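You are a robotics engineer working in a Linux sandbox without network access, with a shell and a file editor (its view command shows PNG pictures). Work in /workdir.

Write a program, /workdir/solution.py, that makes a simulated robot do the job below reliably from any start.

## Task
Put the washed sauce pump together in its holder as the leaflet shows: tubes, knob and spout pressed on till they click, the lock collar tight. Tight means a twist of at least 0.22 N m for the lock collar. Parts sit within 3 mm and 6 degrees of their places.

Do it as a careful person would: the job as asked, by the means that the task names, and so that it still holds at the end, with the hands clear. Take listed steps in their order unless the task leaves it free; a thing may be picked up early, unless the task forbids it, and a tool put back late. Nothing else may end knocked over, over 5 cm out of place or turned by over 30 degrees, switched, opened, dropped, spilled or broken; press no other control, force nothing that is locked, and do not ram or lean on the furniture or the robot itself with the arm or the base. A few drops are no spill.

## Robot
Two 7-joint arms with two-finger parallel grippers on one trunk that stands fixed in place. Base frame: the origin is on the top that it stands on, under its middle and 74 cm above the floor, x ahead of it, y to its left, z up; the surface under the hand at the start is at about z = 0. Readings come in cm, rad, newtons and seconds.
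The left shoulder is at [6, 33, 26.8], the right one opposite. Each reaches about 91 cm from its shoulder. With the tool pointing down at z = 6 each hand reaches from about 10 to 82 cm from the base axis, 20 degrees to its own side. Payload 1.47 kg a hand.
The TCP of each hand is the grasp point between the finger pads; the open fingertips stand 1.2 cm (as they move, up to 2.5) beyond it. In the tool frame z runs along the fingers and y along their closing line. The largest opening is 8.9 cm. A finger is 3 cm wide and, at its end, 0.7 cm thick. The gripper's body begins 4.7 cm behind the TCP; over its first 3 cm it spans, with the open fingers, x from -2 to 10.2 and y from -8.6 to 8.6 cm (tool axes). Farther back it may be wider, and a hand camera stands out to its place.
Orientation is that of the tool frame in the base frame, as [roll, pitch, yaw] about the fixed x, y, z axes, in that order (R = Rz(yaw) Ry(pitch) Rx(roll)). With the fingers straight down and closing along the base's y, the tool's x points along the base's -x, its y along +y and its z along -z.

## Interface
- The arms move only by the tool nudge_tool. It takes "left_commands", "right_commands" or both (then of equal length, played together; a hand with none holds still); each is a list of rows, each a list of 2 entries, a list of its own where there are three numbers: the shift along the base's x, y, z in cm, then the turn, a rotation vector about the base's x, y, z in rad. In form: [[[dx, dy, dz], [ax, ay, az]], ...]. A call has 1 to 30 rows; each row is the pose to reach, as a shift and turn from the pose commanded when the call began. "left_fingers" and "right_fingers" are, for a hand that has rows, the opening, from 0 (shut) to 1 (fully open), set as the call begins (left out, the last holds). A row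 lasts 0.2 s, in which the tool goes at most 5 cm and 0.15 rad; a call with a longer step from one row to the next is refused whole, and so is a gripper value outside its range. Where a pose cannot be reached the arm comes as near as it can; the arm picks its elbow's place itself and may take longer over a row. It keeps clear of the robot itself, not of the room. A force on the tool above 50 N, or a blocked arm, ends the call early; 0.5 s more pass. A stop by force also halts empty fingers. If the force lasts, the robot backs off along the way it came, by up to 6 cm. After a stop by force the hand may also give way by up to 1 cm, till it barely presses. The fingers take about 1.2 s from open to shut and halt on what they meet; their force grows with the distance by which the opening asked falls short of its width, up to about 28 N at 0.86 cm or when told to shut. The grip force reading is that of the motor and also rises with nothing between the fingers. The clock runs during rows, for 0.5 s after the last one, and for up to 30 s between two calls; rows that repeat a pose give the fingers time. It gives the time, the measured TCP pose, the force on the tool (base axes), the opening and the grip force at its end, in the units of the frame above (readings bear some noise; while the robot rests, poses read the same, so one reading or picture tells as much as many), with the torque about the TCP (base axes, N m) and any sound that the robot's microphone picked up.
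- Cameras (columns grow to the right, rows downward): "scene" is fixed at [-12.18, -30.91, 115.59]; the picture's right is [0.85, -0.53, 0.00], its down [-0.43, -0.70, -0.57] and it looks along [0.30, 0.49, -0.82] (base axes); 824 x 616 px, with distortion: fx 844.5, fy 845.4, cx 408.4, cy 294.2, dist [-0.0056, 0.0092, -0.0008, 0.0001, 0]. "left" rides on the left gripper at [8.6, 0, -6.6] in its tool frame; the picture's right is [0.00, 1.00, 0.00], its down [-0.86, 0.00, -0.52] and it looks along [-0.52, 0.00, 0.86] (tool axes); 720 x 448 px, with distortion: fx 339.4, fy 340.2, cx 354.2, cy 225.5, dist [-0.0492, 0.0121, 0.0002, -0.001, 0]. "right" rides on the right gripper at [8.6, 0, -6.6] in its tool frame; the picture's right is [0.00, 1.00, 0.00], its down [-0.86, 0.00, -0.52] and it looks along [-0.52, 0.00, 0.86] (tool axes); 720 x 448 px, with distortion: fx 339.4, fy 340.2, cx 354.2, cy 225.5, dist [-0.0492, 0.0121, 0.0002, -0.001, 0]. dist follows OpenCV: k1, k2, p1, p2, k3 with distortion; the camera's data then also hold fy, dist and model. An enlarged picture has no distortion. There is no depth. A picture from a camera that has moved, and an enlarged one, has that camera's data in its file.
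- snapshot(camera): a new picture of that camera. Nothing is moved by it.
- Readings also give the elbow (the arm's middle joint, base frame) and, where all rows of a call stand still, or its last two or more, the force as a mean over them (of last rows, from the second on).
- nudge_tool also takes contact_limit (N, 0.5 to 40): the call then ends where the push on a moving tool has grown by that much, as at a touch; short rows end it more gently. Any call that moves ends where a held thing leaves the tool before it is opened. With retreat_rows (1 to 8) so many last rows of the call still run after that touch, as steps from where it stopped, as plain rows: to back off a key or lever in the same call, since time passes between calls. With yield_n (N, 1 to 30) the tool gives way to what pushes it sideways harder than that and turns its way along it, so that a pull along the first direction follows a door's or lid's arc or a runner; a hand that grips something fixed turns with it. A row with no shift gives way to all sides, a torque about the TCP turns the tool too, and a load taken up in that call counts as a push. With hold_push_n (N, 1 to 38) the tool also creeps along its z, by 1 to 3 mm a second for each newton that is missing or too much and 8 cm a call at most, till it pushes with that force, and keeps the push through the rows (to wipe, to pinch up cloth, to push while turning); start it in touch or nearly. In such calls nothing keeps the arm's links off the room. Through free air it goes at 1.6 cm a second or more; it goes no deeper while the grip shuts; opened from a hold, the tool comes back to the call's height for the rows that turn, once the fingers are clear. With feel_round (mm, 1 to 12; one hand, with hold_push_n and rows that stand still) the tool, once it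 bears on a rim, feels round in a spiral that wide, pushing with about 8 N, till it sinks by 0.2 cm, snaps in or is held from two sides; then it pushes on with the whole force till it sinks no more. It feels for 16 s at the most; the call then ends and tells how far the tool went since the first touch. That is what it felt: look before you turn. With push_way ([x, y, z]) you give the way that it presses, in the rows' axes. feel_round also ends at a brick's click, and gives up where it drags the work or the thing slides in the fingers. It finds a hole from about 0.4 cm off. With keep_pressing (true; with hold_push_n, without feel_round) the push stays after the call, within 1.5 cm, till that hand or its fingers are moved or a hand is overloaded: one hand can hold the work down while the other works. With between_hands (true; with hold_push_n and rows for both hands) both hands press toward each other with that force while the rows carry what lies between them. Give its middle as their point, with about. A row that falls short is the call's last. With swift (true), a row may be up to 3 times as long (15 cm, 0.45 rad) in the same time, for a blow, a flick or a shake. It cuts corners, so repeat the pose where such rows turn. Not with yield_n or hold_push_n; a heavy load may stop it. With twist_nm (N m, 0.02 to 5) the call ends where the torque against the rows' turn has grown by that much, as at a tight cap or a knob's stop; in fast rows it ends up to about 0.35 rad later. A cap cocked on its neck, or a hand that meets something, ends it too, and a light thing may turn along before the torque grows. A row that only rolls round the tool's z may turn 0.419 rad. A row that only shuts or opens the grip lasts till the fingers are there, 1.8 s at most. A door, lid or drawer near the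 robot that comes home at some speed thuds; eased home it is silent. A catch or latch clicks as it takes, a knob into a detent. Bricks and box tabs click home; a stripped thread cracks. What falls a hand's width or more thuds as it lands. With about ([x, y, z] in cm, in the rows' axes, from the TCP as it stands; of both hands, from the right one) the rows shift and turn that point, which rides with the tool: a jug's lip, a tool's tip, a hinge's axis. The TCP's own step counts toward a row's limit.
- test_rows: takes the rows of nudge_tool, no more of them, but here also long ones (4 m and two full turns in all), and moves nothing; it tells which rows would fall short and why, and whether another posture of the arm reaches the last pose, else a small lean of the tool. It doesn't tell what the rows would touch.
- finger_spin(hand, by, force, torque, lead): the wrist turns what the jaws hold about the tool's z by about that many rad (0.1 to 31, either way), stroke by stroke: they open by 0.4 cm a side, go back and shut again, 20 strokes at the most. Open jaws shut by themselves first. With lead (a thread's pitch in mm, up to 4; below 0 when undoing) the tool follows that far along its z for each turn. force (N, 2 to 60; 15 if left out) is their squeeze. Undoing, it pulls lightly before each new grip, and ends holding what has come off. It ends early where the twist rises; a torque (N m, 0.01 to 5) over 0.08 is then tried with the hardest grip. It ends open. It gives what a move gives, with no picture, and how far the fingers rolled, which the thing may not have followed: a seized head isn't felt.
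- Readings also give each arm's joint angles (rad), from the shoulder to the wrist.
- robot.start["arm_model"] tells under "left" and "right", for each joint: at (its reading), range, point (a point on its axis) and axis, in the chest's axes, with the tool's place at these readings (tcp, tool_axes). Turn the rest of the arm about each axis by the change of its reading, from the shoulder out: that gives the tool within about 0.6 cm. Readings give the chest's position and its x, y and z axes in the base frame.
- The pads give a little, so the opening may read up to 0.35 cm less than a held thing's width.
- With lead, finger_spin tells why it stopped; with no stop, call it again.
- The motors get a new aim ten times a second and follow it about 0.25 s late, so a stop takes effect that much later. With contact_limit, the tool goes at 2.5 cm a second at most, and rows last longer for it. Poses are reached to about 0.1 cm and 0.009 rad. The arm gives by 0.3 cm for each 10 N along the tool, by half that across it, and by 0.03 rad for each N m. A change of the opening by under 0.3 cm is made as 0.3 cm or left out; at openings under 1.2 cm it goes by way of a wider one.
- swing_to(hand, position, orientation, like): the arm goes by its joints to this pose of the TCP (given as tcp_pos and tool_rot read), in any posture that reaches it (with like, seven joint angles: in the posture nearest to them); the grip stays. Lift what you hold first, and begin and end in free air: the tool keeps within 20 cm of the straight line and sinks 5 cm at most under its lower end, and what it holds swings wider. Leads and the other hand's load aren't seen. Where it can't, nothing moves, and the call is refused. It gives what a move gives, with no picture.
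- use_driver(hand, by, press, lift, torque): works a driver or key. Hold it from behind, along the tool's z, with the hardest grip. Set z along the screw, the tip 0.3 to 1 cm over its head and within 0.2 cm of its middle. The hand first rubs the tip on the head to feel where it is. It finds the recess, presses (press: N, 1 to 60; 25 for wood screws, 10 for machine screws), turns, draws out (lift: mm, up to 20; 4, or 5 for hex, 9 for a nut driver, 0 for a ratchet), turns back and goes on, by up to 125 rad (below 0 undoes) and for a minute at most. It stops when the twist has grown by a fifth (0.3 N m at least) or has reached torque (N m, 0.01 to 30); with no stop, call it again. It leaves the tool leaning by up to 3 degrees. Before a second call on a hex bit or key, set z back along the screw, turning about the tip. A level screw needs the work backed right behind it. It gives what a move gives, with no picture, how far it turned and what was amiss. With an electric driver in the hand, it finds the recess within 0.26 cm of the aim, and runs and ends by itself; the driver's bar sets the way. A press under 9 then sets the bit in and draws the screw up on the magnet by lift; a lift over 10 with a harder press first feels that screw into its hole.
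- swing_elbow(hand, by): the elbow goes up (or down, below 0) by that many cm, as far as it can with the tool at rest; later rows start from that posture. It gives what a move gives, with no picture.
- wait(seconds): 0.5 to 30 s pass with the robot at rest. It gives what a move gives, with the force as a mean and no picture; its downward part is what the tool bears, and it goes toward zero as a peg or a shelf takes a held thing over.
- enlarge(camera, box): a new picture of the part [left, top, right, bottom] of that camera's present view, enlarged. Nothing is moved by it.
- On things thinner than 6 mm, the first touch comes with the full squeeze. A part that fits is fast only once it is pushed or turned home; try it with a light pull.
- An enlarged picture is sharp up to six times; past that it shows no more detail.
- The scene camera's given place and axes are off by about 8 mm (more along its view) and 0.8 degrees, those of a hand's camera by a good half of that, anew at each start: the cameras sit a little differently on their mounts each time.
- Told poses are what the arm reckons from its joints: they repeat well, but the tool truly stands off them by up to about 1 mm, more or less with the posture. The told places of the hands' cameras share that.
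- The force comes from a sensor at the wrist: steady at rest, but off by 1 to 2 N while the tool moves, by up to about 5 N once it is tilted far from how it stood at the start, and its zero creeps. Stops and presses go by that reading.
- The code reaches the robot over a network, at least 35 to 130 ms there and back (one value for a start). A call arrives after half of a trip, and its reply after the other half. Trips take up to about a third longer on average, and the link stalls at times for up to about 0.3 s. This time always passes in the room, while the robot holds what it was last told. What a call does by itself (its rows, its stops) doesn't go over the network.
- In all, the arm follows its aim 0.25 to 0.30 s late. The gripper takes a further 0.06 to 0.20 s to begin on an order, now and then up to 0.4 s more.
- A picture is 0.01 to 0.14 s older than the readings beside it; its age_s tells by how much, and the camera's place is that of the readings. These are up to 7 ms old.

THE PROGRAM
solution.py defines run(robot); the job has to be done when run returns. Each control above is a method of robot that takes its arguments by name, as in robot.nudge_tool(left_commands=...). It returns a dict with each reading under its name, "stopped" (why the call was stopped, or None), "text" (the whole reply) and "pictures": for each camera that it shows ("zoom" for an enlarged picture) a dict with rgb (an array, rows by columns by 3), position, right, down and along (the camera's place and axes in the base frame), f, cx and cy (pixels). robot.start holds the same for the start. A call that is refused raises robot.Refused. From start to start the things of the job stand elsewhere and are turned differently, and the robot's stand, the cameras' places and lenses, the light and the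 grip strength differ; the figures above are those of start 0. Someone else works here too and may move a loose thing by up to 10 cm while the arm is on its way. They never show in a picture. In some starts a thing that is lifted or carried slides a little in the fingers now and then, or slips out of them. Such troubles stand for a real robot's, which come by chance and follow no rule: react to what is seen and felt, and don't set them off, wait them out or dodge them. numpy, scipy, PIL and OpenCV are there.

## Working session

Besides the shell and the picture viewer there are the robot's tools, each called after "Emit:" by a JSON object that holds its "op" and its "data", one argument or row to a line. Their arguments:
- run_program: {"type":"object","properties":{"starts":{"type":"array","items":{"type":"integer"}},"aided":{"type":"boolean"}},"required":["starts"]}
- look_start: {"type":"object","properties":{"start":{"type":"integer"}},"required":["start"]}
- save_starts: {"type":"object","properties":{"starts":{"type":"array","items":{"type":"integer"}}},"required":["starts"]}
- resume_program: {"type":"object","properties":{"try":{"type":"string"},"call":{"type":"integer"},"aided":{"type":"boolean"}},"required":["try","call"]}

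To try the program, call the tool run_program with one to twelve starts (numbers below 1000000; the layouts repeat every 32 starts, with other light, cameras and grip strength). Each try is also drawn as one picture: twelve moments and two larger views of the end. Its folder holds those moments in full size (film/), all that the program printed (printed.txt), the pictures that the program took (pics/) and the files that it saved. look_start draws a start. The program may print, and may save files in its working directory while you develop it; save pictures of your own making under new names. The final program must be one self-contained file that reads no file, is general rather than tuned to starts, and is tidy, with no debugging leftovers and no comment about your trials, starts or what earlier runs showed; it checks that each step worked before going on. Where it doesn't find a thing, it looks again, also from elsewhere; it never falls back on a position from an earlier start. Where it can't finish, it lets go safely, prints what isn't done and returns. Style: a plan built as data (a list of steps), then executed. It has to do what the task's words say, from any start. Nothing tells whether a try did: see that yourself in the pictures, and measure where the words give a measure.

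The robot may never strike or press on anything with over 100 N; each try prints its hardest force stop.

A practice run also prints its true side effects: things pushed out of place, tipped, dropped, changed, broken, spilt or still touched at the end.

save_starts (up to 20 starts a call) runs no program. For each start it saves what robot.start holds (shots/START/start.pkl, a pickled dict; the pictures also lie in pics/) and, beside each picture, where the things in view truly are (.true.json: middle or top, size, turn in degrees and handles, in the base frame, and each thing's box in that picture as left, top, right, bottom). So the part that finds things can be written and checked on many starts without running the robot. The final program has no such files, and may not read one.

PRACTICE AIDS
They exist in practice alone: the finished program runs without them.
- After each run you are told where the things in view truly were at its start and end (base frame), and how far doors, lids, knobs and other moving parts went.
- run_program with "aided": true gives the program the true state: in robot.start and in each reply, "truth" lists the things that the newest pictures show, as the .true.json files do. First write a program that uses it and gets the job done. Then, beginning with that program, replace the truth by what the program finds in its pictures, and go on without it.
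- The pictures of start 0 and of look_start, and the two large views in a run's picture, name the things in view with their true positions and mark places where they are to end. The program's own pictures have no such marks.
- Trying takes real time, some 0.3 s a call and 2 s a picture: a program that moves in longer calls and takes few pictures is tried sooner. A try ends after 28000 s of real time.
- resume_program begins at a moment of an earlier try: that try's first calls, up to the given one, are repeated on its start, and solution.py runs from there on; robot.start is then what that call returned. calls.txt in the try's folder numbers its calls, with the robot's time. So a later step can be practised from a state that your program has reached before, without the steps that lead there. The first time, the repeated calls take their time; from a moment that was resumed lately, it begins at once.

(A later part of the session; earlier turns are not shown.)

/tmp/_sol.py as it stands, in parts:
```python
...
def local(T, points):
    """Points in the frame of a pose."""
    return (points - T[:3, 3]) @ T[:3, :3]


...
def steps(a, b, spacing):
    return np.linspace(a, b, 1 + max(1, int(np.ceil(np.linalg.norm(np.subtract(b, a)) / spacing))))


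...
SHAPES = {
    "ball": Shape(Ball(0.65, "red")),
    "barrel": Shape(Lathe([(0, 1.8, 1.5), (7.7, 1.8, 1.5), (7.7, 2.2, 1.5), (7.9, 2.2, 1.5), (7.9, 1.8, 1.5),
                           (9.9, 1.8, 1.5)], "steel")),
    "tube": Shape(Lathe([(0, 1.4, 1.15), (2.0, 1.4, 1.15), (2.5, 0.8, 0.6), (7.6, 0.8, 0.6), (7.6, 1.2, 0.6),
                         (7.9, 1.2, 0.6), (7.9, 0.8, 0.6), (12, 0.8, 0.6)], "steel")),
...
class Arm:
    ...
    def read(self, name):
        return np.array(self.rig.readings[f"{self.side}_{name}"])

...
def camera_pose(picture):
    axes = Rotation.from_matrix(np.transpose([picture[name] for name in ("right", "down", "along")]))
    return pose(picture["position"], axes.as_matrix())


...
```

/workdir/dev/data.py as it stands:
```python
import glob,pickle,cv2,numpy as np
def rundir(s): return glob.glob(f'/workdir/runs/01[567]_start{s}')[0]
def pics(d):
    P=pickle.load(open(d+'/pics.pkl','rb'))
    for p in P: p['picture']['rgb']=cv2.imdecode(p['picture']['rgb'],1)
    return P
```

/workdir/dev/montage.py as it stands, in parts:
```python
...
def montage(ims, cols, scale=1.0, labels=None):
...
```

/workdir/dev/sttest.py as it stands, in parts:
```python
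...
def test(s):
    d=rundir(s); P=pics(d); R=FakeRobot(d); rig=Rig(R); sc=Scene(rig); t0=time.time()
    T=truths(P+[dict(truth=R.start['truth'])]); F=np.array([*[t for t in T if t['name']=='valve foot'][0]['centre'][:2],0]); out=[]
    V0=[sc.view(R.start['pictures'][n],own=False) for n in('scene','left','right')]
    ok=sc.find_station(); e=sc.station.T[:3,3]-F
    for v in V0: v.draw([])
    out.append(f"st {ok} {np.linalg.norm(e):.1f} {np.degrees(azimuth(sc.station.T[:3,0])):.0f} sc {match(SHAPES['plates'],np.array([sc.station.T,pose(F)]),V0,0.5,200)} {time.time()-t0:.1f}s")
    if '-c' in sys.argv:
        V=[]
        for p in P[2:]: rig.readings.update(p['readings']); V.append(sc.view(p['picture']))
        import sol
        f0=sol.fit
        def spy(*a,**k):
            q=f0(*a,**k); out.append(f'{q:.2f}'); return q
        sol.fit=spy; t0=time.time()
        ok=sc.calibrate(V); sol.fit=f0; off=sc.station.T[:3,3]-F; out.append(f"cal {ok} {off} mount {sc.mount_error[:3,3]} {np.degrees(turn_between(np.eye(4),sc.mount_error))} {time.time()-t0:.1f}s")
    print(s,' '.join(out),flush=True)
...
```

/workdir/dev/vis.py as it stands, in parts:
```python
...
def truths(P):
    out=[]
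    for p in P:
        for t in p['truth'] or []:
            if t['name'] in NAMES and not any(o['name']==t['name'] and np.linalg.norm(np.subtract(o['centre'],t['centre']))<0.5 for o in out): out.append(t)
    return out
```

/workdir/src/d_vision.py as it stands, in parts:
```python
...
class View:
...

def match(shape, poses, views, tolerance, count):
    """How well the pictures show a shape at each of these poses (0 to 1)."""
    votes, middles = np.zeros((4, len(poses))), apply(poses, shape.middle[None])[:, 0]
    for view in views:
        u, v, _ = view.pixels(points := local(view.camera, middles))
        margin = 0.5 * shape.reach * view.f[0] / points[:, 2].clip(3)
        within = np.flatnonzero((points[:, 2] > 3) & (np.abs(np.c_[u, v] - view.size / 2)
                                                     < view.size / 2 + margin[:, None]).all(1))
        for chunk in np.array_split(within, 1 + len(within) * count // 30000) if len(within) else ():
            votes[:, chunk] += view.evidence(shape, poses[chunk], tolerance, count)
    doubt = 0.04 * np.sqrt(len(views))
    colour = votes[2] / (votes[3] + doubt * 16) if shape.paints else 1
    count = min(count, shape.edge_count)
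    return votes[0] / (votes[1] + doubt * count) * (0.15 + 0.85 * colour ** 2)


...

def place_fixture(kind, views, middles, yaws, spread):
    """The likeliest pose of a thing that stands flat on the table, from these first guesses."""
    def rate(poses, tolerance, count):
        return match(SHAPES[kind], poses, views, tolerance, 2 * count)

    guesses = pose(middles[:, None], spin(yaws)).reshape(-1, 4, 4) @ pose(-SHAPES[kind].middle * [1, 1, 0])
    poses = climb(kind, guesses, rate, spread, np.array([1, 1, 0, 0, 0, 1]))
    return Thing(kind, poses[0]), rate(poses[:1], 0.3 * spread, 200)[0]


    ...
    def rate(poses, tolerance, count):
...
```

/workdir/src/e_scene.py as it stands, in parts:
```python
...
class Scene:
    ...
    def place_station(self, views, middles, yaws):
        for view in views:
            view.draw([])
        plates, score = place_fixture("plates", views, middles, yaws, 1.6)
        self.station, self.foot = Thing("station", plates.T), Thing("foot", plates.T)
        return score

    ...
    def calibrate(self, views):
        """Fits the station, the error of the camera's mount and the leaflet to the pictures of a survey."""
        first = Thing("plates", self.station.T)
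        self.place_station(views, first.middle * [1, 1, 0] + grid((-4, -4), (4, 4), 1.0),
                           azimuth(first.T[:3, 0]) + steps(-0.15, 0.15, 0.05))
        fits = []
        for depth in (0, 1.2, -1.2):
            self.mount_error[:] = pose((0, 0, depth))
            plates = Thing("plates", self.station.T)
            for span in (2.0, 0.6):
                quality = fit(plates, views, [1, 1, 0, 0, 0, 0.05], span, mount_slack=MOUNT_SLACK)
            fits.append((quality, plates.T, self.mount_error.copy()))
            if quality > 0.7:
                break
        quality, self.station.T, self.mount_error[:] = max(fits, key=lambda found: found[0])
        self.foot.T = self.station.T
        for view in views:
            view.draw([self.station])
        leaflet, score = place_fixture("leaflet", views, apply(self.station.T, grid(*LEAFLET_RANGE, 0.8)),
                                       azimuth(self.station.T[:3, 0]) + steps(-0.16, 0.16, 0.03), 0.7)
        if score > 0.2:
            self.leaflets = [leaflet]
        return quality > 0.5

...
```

```bash
cd /workdir && python - <<'E'
import re
p='src/d_vision.py'; s=open(p).read()
s=s.replace('''def match(shape, poses, views, tolerance, count):
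    """How well the pictures show a shape at each of these poses (0 to 1)."""''','''def match(shape, poses, views, tolerance, count, doubt=0.04):
    """How well the pictures show a shape at each of these poses (0 to 1); doubt weighs what is out of sight."""''')
s=s.replace("    doubt = 0.04 * np.sqrt(len(views))\n","    doubt *= np.sqrt(len(views))\n")
s=s.replace("        return match(SHAPES[kind], poses, views, tolerance, 2 * count)\n","        return match(SHAPES[kind], poses, views, max(tolerance, blur), 2 * count, doubt=0.8)\n")
s=s.replace("def place_fixture(kind, views, middles, yaws, spread):","def place_fixture(kind, views, middles, yaws, spread, blur):")
s=s.replace('''"""The likeliest pose of a thing that stands flat on the table, from these first guesses."""''','''"""The likeliest pose of a thing that stands flat on the table, in views that disagree by about blur."""''')
s=s.replace("rate(poses[:1], 0.3 * spread, 200)[0]","rate(poses[:1], blur, 200)[0]")
open(p,'w').write(s)
p='src/e_scene.py'; s=open(p).read()
s=s.replace('''place_fixture("plates", views, middles, yaws, 1.6)''','''place_fixture("plates", views, middles, yaws, 1.6, 1.0)''')
s=s.replace("steps(-0.16, 0.16, 0.03), 0.7)","steps(-0.16, 0.16, 0.03), 0.7, 0.2)")
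open(p,'w').write(s)
E
sed -i "s/V0,0.5,200)/V0,1.0,400,0.8)/" dev/sttest.py
export OMP_NUM_THREADS=1 OPENBLAS_NUM_THREADS=1; (python dev/sttest.py -c $(seq 128 143) > /tmp/a.txt & python dev/sttest.py -c $(seq 144 159) > /tmp/b.txt; wait); cat /tmp/a.txt /tmp/b.txt
```

```text
128 st False 0.8 -1 sc [0.12 0.1 ] 1.8s 0.90 0.90 cal True [0.14 0.2  0.  ] mount [0.26 0.22 1.24] [-0.15 -0.32 -0.17] 2.6s
129 st False 1.2 -1 sc [0.09 0.08] 1.7s 0.90 0.90 cal True [ 0.09 -0.1   0.  ] mount [-0.2  -0.19  0.45] [ 0.12 -0.26  0.47] 2.5s
130 st False 0.3 1 sc [0.1 0.1] 1.8s 0.87 0.87 cal True [-0.13  0.04  0.  ] mount [-0.33  0.19  0.33] [ 0.25 -0.35 -0.33] 2.3s
131 st False 1.6 -2 sc [0.11 0.09] 1.6s 0.87 0.87 cal True [0.  0.1 0. ] mount [ 0.17 -0.38 -0.38] [ 0.1   0.11 -0.13] 2.6s
132 st False 0.1 0 sc [0.11 0.11] 1.7s 0.91 0.91 cal True [ 0.01 -0.14  0.  ] mount [ 0.55 -0.05 -1.33] [0.4  0.28 0.08] 2.1s
133 st False 3.9 1 sc [0.12 0.07] 1.8s 0.89 0.89 cal True [-0.08 -0.11  0.  ] mount [-0.09  0.4  -0.01] [ 0.2  -0.3  -0.46] 2.6s
134 st False 2.4 -1 sc [0.1  0.07] 1.8s 0.90 0.90 cal True [0.07 0.16 0.  ] mount [ 0.36 -0.4   0.1 ] [-0.33  0.01 -0.08] 2.3s
135 st True 2.0 1 sc [0.13 0.1 ] 1.9s 0.88 0.88 cal True [ 0.   -0.16  0.  ] mount [-0.58 -0.27 -0.23] [0.25 0.25 0.24] 2.6s
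136 st False 1.3 -1 sc [0.12 0.1 ] 1.8s 0.88 0.89 cal True [ 0.09 -0.05  0.  ] mount [-0.4   0.28 -0.07] [-0.17  0.42 -0.07] 2.5s
137 st True 1.0 1 sc [0.13 0.11] 1.7s 0.88 0.88 cal True [-0.02  0.15  0.  ] mount [ 0.5  -0.34 -0.33] [0.39 0.07 0.1 ] 2.1s
138 st True 1.2 -1 sc [0.13 0.11] 1.5s 0.78 0.78 cal True [-0.13  0.03  0.  ] mount [-0.26  0.39  1.07] [-0.32 -0.11  0.  ] 1.9s
139 st False 0.4 2 sc [0.1  0.08] 1.5s 0.87 0.87 cal True [-0.12 -0.06 -0.  ] mount [ 0.09 -0.59  1.53] [-0.67  0.12 -0.19] 2.1s
140 st True 1.1 -0 sc [0.17 0.14] 1.7s 0.90 0.90 cal True [-0.19 -0.07  0.  ] mount [-0.08 -0.1   0.26] [-0.34 -0.11  0.23] 2.3s
141 st True 0.2 2 sc [0.15 0.14] 1.7s 0.89 0.89 cal True [-0.02 -0.14  0.  ] mount [ 0.04 -0.22 -0.31] [ 0.09 -0.01 -0.47] 2.4s
142 st False 1.3 0 sc [0.11 0.1 ] 1.7s 0.80 0.80 cal True [ 0.23 -0.04  0.  ] mount [ 0.11  0.41 -0.99] [-0.23  0.14  1.14] 2.4s
143 st True 0.8 3 sc [0.12 0.11] 1.8s 0.81 0.81 cal True [0.17 0.08 0.  ] mount [ 0.4  -0.24  1.  ] [-0.11 -0.46 -0.27] 2.4s
144 st True 0.7 2 sc [0.13 0.1 ] 1.8s 0.84 0.84 cal True [-0.07  0.09  0.  ] mount [-0.19  0.03 -0.9 ] [-0.48 -0.34  0.31] 2.5s
145 st True 1.9 -2 sc [0.14 0.11] 1.7s 0.84 0.84 cal True [-0.09  0.07  0.  ] mount [0.35 0.33 0.35] [-0.46 -0.11  0.05] 2.4s
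146 st True 1.1 -0 sc [0.15 0.11] 1.7s 0.88 0.88 cal True [-0.07  0.07  0.  ] mount [-0.39  0.09 -0.87] [ 0.31  0.6  -0.33] 2.3s
147 st True 0.6 -0 sc [0.16 0.13] 1.7s 0.91 0.91 cal True [-0.01  0.   -0.  ] mount [ 0.22 -0.32 -0.61] [ 0.4   0.21 -0.27] 2.3s
148 st False 1.2 0 sc [0.1  0.09] 1.6s 0.90 0.90 cal True [-0.09  0.11  0.  ] mount [-0.35  0.17 -1.14] [-0.45  0.29  0.46] 2.1s
149 st True 1.0 4 sc [0.12 0.09] 1.8s 0.90 0.90 cal True [-0.   -0.03  0.  ] mount [-0.13 -0.11 -0.72] [ 0.12  0.38 -0.22] 2.5s
150 st True 1.9 0 sc [0.16 0.12] 1.8s 0.92 0.92 cal True [-0.02 -0.14  0.  ] mount [0.11 0.38 0.29] [-0.19 -0.44 -0.04] 2.3s
151 st False 0.5 -0 sc [0.1 0.1] 1.7s 0.79 0.79 cal True [ 0.13 -0.07  0.  ] mount [ 0.48  0.13 -0.59] [-0.07  0.01  0.39] 2.1s
152 st True 1.2 -0 sc [0.14 0.12] 1.8s 0.92 0.92 cal True [ 0.15 -0.11  0.  ] mount [ 0.29  0.34 -0.13] [-0.27  0.31  0.12] 2.2s
153 st True 1.5 2 sc [0.15 0.12] 1.9s 0.88 0.88 cal True [0.12 0.12 0.  ] mount [-0.29 -0.41  0.41] [0.13 0.3  0.52] 2.4s
154 st True 1.0 -2 sc [0.14 0.09] 1.6s 0.91 0.91 cal True [-0.01 -0.1   0.  ] mount [ 0.16 -0.1   0.37] [-0.42  0.92 -0.04] 1.9s
155 st True 1.1 -2 sc [0.12 0.09] 1.5s 0.91 0.91 cal True [0.09 0.09 0.  ] mount [-0.26 -0.03  0.23] [-0.59  0.08 -0.1 ] 2.3s
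156 st True 1.1 -1 sc [0.15 0.13] 1.7s 0.89 0.89 cal True [0.04 0.01 0.  ] mount [ 0.32  0.28 -0.04] [-0.14 -0.3   0.03] 2.3s
157 st False 0.3 -1 sc [0.11 0.11] 1.7s 0.83 0.82 cal True [ 0.19 -0.04  0.  ] mount [ 0.14 -0.71 -0.4 ] [-0.16 -0.03  0.31] 2.3s
158 st True 0.4 -0 sc [0.15 0.13] 1.7s 0.83 0.83 cal True [ 0.08 -0.04  0.  ] mount [ 0.3  -0.04 -0.73] [-0.14 -0.3   0.06] 2.5s
159 st True 0.8 -4 sc [0.14 0.11] 1.8s 0.89 0.89 cal True [-0.04 -0.17  0.  ] mount [ 0.02 -0.17 -0.84] [ 0.22  0.16 -0.27] 2.5s
```

```bash
cd /workdir && df -h . | tail -1; du -sh runs; ls runs/014_start64/pics | head -8; ls runs/014_start64/pics | wc -l; head -3 runs/014_start64/calls.txt; grep -n "heard\|== take" runs/013_start64/log.txt runs/014_start64/log.txt | cut -c1-60,200-420 | head -40; echo; sed -e 's/ q \[[^]]*\]//' runs/014_start64/log.txt | grep -v "^[0-9]* enlarge\|snapshot" | cut -c1-260 | head -30
```

```text
/dev/vda        252G  2.5G   79G   4% /
954M	runs
300_zoom.json
300_zoom.png
310_zoom.json
310_zoom.png
315_zoom.json
315_zoom.png
320_zoom.json
320_zoom.png
92
1 0.3 s test_rows
2 2.3 s nudge_tool
3 5.4 s swing_to
runs/013_start64/log.txt:110:== take ball 1
runs/013_start64/log.txt:132:== take ball 2
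runs/013_start64/log.txt:152:== take barrel
runs/013_start64/log.txt:187:179 t231.1 nudge l 3  p [29.95, {'heard': 'snap'}
runs/013_start64/log.txt:194:== take tube
runs/013_start64/log.txt:213:203 t259.5 nudge l 3  p [30.01,{'heard': 'snap'}
runs/013_start64/log.txt:220:== take spring
runs/013_start64/log.txt:241:== take plunger
runs/013_start64/log.txt:262:== take cover
runs/014_start64/log.txt:16:== take cover
runs/014_start64/log.txt:37:== take collar
runs/014_start64/log.txt:128:== take ring 1
runs/014_start64/log.txt:152:== take ring 2
runs/014_start64/log.txt:177:== take knob
runs/014_start64/log.txt:198:179 t613.0 nudge l 3  p [30.17,9]  {'heard': 'snap'}
runs/014_start64/log.txt:207:== take spout
runs/014_start64/log.txt:233:211 t649.5 nudge l 3  p [30.0,   {'heard': 'snap'}

1 t334.8 wait l 0 {'seconds': 0.5} p [27.98, 1.6, 8.44] r [-3.14, -0.003, -1.628] F [-0.3, 0.0, -0.5] M [0.01, -0.06, -0.01] w 7.65 0.0  
2 t337.1 nudge l 1 {'left_fingers': 0.65} p [27.98, 1.6, 8.44] r [-3.14, -0.004, -1.62] F [-0.2, 0.3, -0.3] M [-0.02, -0.05, -0.01] w 5.85 0.0  
4 t342.9 nudge l 25  p [28.84, 15.52, 9.76] r [3.141, 0.002, 1.056] F [0.2, 0.0, -0.2] M [0.0, 0.01, 0.0] w 5.85 0.1  
  look knob [28.8  15.5   1.45] ([28.8, 15.5, 1.5], -171.0, 0)
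6 t345.1 nudge l 2 {'contact_limit': 4} p [28.81, 15.51, 5.69] r [3.14, 0.0, 1.056] F [-0.3, 0.3, -0.4] M [-0.03, -0.06, -0.01] w 5.85 0.1  
7 t347.1 nudge l 7 {'contact_limit': 4} p [28.8, 15.52, 3.2] r [3.14, 0.0, 1.056] F [0.1, 0.3, 0.3] M [-0.05, -0.01, -0.01] w 5.85 0.1  
8 t349.1 nudge l 1 {'left_fingers': 0.0} p [28.82, 15.51, 3.18] r [3.141, 0.0, 1.056] F [0.0, 0.0, 0.1] M [0.0, -0.02, -0.01] w 3.75 27.5  
9 t349.9 nudge l 1  p [28.75, 15.54, 5.72] r [3.141, 0.0, 1.056] F [0.2, 0.5, -0.6] M [-0.06, 0.01, -0.01] w 3.75 27.2  
11 t351.9 nudge l 6  p [35.53, 11.46, 4.37] r [3.141, 0.0, 1.056] F [0.0, 0.3, -0.5] M [-0.04, -0.01, 0.0] w 3.75 27.3  
12 t354.1 nudge l 9 {'contact_limit': 2.5} p [35.52, 11.53, 3.2] r [-3.141, -0.002, 1.056] F [-0.2, 0.4, 0.1] M [-0.02, -0.03, -0.01] w 3.75 27.7 stopped in row 8 (left hand): the force on the tool changed by as much as was asked; the c 
13 t355.3 nudge l 1 {'left_fingers': 0.61} p [35.52, 11.52, 3.19] r [-3.141, -0.002, 1.056] F [-0.1, 0.2, -0.2] M [-0.03, -0.02, -0.01] w 5.4 0.1  
14 t356.5 nudge l 3  p [35.5, 11.5, 9.67] r [3.14, 0.0, 1.054] F [-0.1, -0.1, -0.3] M [0.02, -0.03, -0.01] w 5.4 0.1  
  look knob [35.5  11.5   1.45] ([35.5, 11.5, 1.5], -171.0, 0)
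== take cover
16 t358.1 nudge l 1 {'left_fingers': 0.85} p [35.48, 11.49, 9.71] r [3.14, 0.0, 1.056] F [-0.1, 0.4, -0.2] M [-0.05, -0.02, -0.01] w 7.6 0.0  
18 t364.0 nudge l 26  p [23.71, 6.28, 8.84] r [3.14, 0.011, -1.7] F [-0.3, 0.0, -0.2] M [0.0, -0.06, -0.01] w 7.6 0.0  
  look cover [24.   8.3  0.4] ([24.0, 8.3, 0.4], -97.0, 0)
20 t366.3 nudge l 2 {'contact_limit': 4} p [23.71, 6.32, 4.88] r [3.141, 0.01, -1.698] F [-0.2, 0.2, -0.1] M [-0.02, -0.04, 0.0] w 7.6 0.1  
21 t368.6 nudge l 7 {'contact_limit': 4} p [23.71, 6.33, 2.34] r [3.138, 0.003, -1.698] F [-0.3, 0.3, 0.2] M [-0.04, -0.06, 0.0] w 7.6 0.0  
22 t370.5 nudge l 1 {'left_fingers': 0.0} p [23.71, 6.34, 2.35] r [3.138, 0.003, -1.698] F [-0.3, 0.2, -0.2] M [-0.02, -0.04, 0.0] w 5.6 26.9  
23 t371.3 nudge l 1  p [23.73, 6.34, 4.91] r [3.138, 0.002, -1.698] F [-0.2, 0.2, -0.3] M [-0.03, -0.05, 0.0] w 5.6 27.1  
26 t374.7 nudge l 13  p [29.97, 29.54, 24.41] r [-3.14, 0.009, -1.578] F [-0.1, 0.1, -0.5] M [-0.02, -0.03, 0.0] w 5.6 27.6  
  held at [29.99 31.53 22.47] [([30.0, 31.6, 22.5], -91.0, 1)]
28 t375.6 nudge l 1  p [29.95, 29.51, 21.35] r [-3.14, 0.009, -1.578] F [-0.6, 0.4, -0.5] M [-0.07, -0.1, -0.01] w 5.6 26.8  
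29 t378.4 nudge l 11 {'contact_limit': 3} p [29.99, 29.51, 17.27] r [-3.14, 0.009, -1.576] F [0.2, 0.2, -0.3] M [-0.02, 0.01, -0.01] w 5.6 27.7  
30 t383.8 nudge l 24 {'contact_limit': 3} p [30.02, 29.48, 12.88] r [-3.14, 0.009, -1.576] F [-0.5, 0.4, 0.4] M [-0.05, -0.06, 0.0] w 5.6 27.1 stopped in row 24 (left hand): the force on the tool changed by as much as was asked; the  
31 t385.0 nudge l 1 {'left_fingers': 0.79} p [30.02, 29.48, 12.88] r [-3.14, 0.009, -1.576] F [-0.2, 0.1, -0.4] M [0.0, -0.04, 0.0] w 7.05 0.0  
32 t386.2 nudge l 3  p [30.0, 29.54, 22.82] r [-3.138, 0.009, -1.578] F [-0.1, 0.1, -0.4] M [-0.02, -0.03, -0.01] w 7.05 0.0  
  TRUTH [('ball', [30.0, 33.5, 3.3], 35.0, 1), ('ball', [30.0, 28.5, 3.3], 9.0, 20), ('spring', [30.0, 33.6, 6.4], -111.0, 0), ('plunger', [30.0, 33.6, 13.6], 71.0, 0), ('cover', [30.1, 31.5, 10.9], -91.0, 0), ('barrel', [30.0, 33.5, 7.6], -45.0, 0), ('tube', 
== take collar
```

```bash
cd /workdir && f() { sed -e 's/ q \[[^]]*\]//' -e 's/ nudge l//' -e 's/the force on the tool changed.*/touch/' -e 's/(left hand)//' | grep -v "^[0-9]* enlarge\|snapshot\|TRUTH" | cut -c1-190; }; sed -n '50,62p;112,124p;188,202p;220,236p' runs/014_start64/log.txt | f; echo; sed -n '176,190p' runs/013_start64/log.txt | f; grep -h -B2 -A1 "left the tool" runs/013*/log.txt | f
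```

```text
47 t406.3 1  p [29.99, 33.6, 21.83] r [-3.141, -0.002, -1.571] F [-0.4, 0.3, -0.4] M [-0.03, -0.07, -0.01] w 4.53 25.5  
48 t407.1 1  p [29.98, 33.44, 21.78] r [3.14, -0.002, -1.573] F [-0.1, 0.0, -0.7] M [0.0, -0.03, -0.01] w 4.53 25.4  
49 t410.3 13 {'contact_limit': 3} p [30.0, 33.5, 16.8] r [3.14, -0.002, -1.571] F [-0.2, 0.1, -0.8] M [-0.01, -0.04, 0.0] w 4.53 25.6  
50 t413.0 16 {'contact_limit': 3} p [29.96, 33.49, 15.11] r [3.138, -0.002, -1.571] F [0.3, 0.3, 0.2] M [-0.07, 0.04, -0.01] w 4.53 24.9 stopped in row 11 : touch
SAVE collar 51
52 t415.0 7 {'hold_push_n': 3} p [30.01, 33.45, 15.12] r [3.136, 0.0, -0.676] F [-1.0, 0.5, 3.2] M [-0.04, 0.0, -0.31] w 4.53 25.4  
53 t418.2 13 {'hold_push_n': 4, 'twist_nm': 0.3} p [29.99, 33.46, 15.06] r [3.138, -0.002, -2.457] F [-0.9, 0.7, 3.0] M [-0.02, 0.01, 0.03] w 4.53 25.5  
55 t419.5 1 {'left_fingers': 0.62} p [30.01, 33.49, 14.85] r [3.138, -0.002, -2.47] F [-0.1, 0.3, 0.0] M [-0.03, -0.03, 0.0] w 5.47 0.0  
56 t422.7 13  p [29.99, 33.51, 14.94] r [3.137, 0.0, -0.667] F [0.1, 0.4, 0.0] M [-0.05, -0.01, 0.0] w 5.47 0.1  
98 t507.1 13 {'hold_push_n': 4, 'twist_nm': 0.3} p [30.05, 33.48, 13.92] r [-3.14, 0.0, -2.466] F [0.6, -1.1, 4.5] M [-0.21, -0.12, 0.09] w 4.55 27.2  
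100 t508.8 1 {'left_fingers': 0.62} p [30.04, 33.48, 13.93] r [-3.138, 0.0, -2.466] F [0.0, 0.3, 0.6] M [-0.04, -0.02, 0.0] w 5.47 0.0  
101 t512.0 13  p [30.06, 33.48, 13.94] r [-3.14, 0.0, -0.669] F [0.3, -0.1, 3.4] M [0.0, -0.01, -0.01] w 5.47 0.1  
102 t513.9 1 {'left_fingers': 0.0} p [30.05, 33.53, 13.95] r [-3.14, -0.004, -0.668] F [0.9, 0.0, 3.5] M [0.0, -0.02, 0.04] w 4.67 27.1  
103 t516.3 13 {'hold_push_n': 4, 'twist_nm': 0.3} p [30.03, 33.51, 13.94] r [-3.141, -0.002, -1.74] F [-0.9, -1.3, 1.2] M [-0.07, -0.03, -0.13] w 4.6 24.5 stopped in row 10 : the torque grew
106 t517.7 1 {'left_fingers': 0.62} p [30.1, 33.61, 13.95] r [-3.142, -0.001, -1.731] F [0.1, 0.0, -0.1] M [0.0, -0.01, 0.0] w 5.53 0.1  
107 t518.9 3  p [30.03, 33.57, 23.91] r [-3.14, -0.001, -1.731] F [-0.3, 0.1, -0.3] M [-0.02, -0.05, -0.01] w 5.53 0.2  
171 t603.9 15  p [29.98, 33.51, 25.59] r [3.138, 0.002, -1.571] F [0.0, 0.2, -0.2] M [-0.04, -0.03, 0.01] w 3.73 26.9  
  held at [29.97 33.46 23.57] [([30.0, 33.5, 23.5], 99.0, 0)]
173 t604.8 1  p [30.01, 33.54, 22.45] r [3.138, 0.002, -1.569] F [-0.1, 0.0, -0.3] M [0.0, -0.03, 0.01] w 3.73 27.1  
174 t607.0 8 {'contact_limit': 3} p [30.02, 33.51, 21.05] r [3.138, 0.002, -1.569] F [-0.2, 0.4, 0.2] M [-0.04, -0.06, 0.01] w 3.73 27.4  
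175 t608.2 3  p [30.06, 33.54, 21.03] r [-3.142, 0.002, -1.567] F [-0.3, 0.6, 6.2] M [0.0, 0.0, 0.02] w 3.73 26.6  
176 t609.4 3  p [30.11, 33.56, 21.02] r [-3.14, 0.002, -1.567] F [-1.2, 0.8, 11.7] M [-0.01, 0.06, 0.01] w 3.73 26.9  
177 t610.6 3  p [30.19, 33.59, 21.0] r [-3.14, 0.0, -1.567] F [-3.0, 0.6, 17.9] M [0.03, 0.17, 0.01] w 3.73 27.3  
178 t611.8 3  p [30.19, 33.59, 20.98] r [-3.137, 0.0, -1.565] F [-3.4, 1.0, 23.0] M [-0.02, 0.18, 0.01] w 3.73 27.2  
179 t613.0 3  p [30.17, 33.63, 20.87] r [-3.134, -0.002, -1.565] F [-4.0, 0.5, 27.3] M [-0.02, 0.19, 0.01] w 3.73 27.7  {'heard': 'snap'}
181 t613.9 1  p [30.11, 33.61, 22.3] r [-3.141, -0.002, -1.567] F [-1.7, 0.3, -1.7] M [-0.04, 0.12, 0.01] w 3.73 26.9  
182 t614.8 1 {'left_fingers': 0.58} p [30.16, 33.65, 22.42] r [-3.135, -0.007, -1.567] F [0.0, 0.1, -0.2] M [-0.03, -0.02, 0.0] w 5.2 0.0  
  held at [30.03 25.66 19.74] [([30.1, 25.7, 19.7], -91.0, 1)]
199 t634.1 1  p [29.93, 28.48, 18.38] r [3.14, 0.0, -1.571] F [-0.3, 0.3, -0.1] M [-0.05, -0.06, 0.0] w 2.8 28.1  
200 t635.0 1  p [30.08, 28.52, 18.38] r [3.14, 0.0, -1.571] F [-0.1, 0.0, -0.6] M [0.0, -0.03, 0.01] w 2.8 28.2  
201 t637.5 11 {'contact_limit': 3} p [30.06, 28.55, 16.79] r [-3.142, 0.0, -1.571] F [-0.5, 0.3, 0.2] M [0.01, -0.09, 0.01] w 2.8 28.1 stopped in row 10 : touch
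202 t638.7 3  p [30.09, 28.56, 16.76] r [-3.14, -0.002, -1.571] F [-2.1, 1.5, 3.9] M [-0.09, -0.15, 0.0] w 2.8 27.9  
203 t639.9 3  p [30.07, 28.55, 16.74] r [-3.138, 0.0, -1.571] F [-2.3, 2.2, 8.0] M [-0.02, -0.06, 0.01] w 2.8 28.7  
204 t641.1 3  p [30.1, 28.57, 16.74] r [-3.14, -0.002, -1.571] F [-3.7, -0.2, 10.5] M [0.01, 0.0, 0.01] w 2.8 27.6  
205 t642.3 3  p [30.08, 28.57, 16.74] r [-3.138, -0.002, -1.571] F [-3.1, 0.6, 13.8] M [-0.01, 0.07, 0.01] w 2.8 28.3  
206 t643.5 3  p [30.08, 28.58, 16.73] r [-3.138, -0.002, -1.569] F [-5.0, 1.2, 18.3] M [0.0, 0.13, 0.01] w 2.8 28.5  
207 t644.7 3  p [30.06, 28.57, 16.72] r [-3.136, -0.002, -1.569] F [-3.5, 2.4, 21.3] M [0.0, 0.19, 0.0] w 2.8 28.0  
208 t645.9 3  p [30.07, 28.56, 16.65] r [-3.133, -0.005, -1.569] F [-2.9, 0.9, 23.6] M [-0.04, 0.15, 0.01] w 2.8 27.6  
209 t647.1 3  p [30.05, 28.59, 16.48] r [-3.129, -0.007, -1.569] F [-1.4, -0.5, 23.2] M [-0.06, 0.06, 0.01] w 2.8 27.2  
210 t648.3 3  p [30.05, 28.61, 16.29] r [-3.129, -0.007, -1.569] F [-1.5, -1.1, 23.6] M [-0.05, 0.07, 0.01] w 2.8 27.7  
211 t649.5 3  p [30.0, 28.59, 16.03] r [-3.131, -0.003, -1.567] F [-2.8, 2.2, 23.5] M [-0.02, 0.09, 0.02] w 2.8 27.9  {'heard': 'snap'}
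212 t650.2 1  p [29.99, 28.6, 16.04] r [-3.131, -0.005, -1.567] F [0.0, 0.8, 0.3] M [-0.04, -0.01, 0.01] w 2.8 27.8  
213 t651.4 1 {'left_fingers': 0.47} p [29.99, 28.6, 16.03] r [-3.131, -0.005, -1.567] F [0.0, -0.3, 0.0] M [0.05, -0.02, 0.01] w 4.2 0.1  
214 t652.8 4  p [30.0, 28.54, 28.06] r [-3.131, -0.005, -1.569] F [0.2, 0.1, 0.3] M [-0.02, 0.01, 0.0] w 4.2 0.0  

168 t217.9 3  p [30.0, 33.48, 14.09] r [3.14, 0.0, -1.567] F [-1.4, 0.2, 6.0] M [-0.05, 0.14, 0.01] w 3.48 28.2  
169 t219.1 3  p [30.01, 33.47, 14.07] r [3.138, 0.002, -1.567] F [-2.4, 0.7, 9.6] M [-0.03, 0.21, 0.01] w 3.48 28.0  
170 t220.3 3  p [30.0, 33.49, 14.05] r [3.14, -0.002, -1.569] F [-1.9, -0.1, 11.2] M [-0.05, 0.25, -0.02] w 3.48 27.8  
171 t221.5 3  p [30.07, 33.51, 13.98] r [-3.14, -0.002, -1.568] F [-1.9, -0.3, 14.1] M [-0.1, 0.22, -0.02] w 3.48 28.3  
172 t222.7 3  p [30.09, 33.5, 13.93] r [-3.137, -0.002, -1.567] F [-1.8, -0.3, 17.6] M [-0.07, 0.21, 0.0] w 3.48 28.5  
173 t223.9 3  p [30.13, 33.48, 13.89] r [-3.133, 0.0, -1.567] F [-2.1, 0.2, 19.8] M [-0.01, 0.12, 0.01] w 3.48 28.5  
174 t225.1 3  p [30.09, 33.48, 13.66] r [-3.135, 0.0, -1.567] F [-2.4, 0.5, 20.0] M [-0.03, 0.2, 0.0] w 3.48 28.4  
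175 t226.3 3  p [30.1, 33.48, 13.65] r [-3.133, 0.002, -1.567] F [-2.3, 0.7, 22.1] M [0.01, 0.17, 0.0] w 3.48 27.8  
176 t227.5 3  p [29.99, 33.49, 13.36] r [-3.133, 0.0, -1.567] F [-2.0, -0.5, 21.1] M [0.0, 0.13, -0.01] w 3.48 28.2  
177 t228.7 3  p [30.02, 33.48, 13.35] r [-3.135, 0.0, -1.567] F [-3.0, 0.9, 24.6] M [-0.04, 0.23, 0.0] w 3.48 28.3  
178 t229.8 3  p [30.03, 33.51, 13.34] r [-3.133, -0.002, -1.569] F [-3.5, -0.4, 28.4] M [-0.09, 0.32, -0.03] w 3.48 28.3  
179 t231.1 3  p [29.95, 33.46, 12.98] r [-3.129, 0.0, -1.567] F [-0.7, -2.3, 24.0] M [0.0, 0.22, -0.01] w 3.48 27.9  {'heard': 'snap'}
180 t231.8 1  p [29.93, 33.47, 12.98] r [-3.129, -0.004, -1.567] F [0.6, 0.6, -2.2] M [-0.11, 0.01, 0.04] w 3.48 27.9  
181 t233.0 1 {'left_fingers': 0.56} p [29.95, 33.49, 13.08] r [-3.129, -0.004, -1.567] F [-0.3, 0.2, -0.3] M [-0.03, -0.05, 0.0] w 5.05 0.1  
182 t234.0 2  p [29.97, 33.48, 20.11] r [-3.128, -0.005, -1.567] F [0.0, 0.2, -0.2] M [-0.03, -0.01, 0.0] w 5.05 0.1  
78 t105.9 1 {'left_fingers': 0.0} p [18.12, 59.71, 3.84] r [2.852, 0.454, -1.293] F [-0.1, -0.1, 0.7] M [0.01, -0.01, -0.03] w 3.48 27.3  
79 t106.7 1  p [18.13, 59.69, 6.3] r [2.852, 0.452, -1.293] F [0.0, 0.3, -1.4] M [-0.01, 0.04, -0.01] w 3.48 28.2  
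81 t107.9 10  p [18.12, 59.71, 7.36] r [2.859, 0.438, -1.291] F [-0.1, 0.3, 0.0] M [-0.04, 0.01, -0.01] w 0.0 22.7 stopped in row 2 : the held thing left the tool; the commanded pose is now 
```

```bash
cd /workdir && python - <<'E'
exec(open('dev/vis.py').read())
d=rundir(156); P=pics(d); T=truths(P); print([(t['centre']) for t in T if t['name'] in('valve ball','valve foot')])
b=[t for t in T if t['name']=='valve ball']; F=np.array([t for t in T if t['name']=='valve foot'][0]['centre'])*[1,1,0]
c=F+[6.5,16,1.5]; ims=[]
for p in P[1:]:
    q=p['picture']; x=local(camera_pose(q),c[None])[0]; u=(q['f']*x[:2]/x[2]+[q['cx'],q['cy']]).astype(int)
    if 40<u[0]<680 and 40<u[1]<408: ims.append(q['rgb'][u[1]-40:u[1]+40,u[0]-40:u[0]+40,::-1])
cv2.imwrite('dev/m0.png',montage(ims[:6],6,3))
E
```

```text
[[37.8, 2.8, 0.7], [36.4, 18.2, 1.5], [30.0, 1.5, 2.3]]
```

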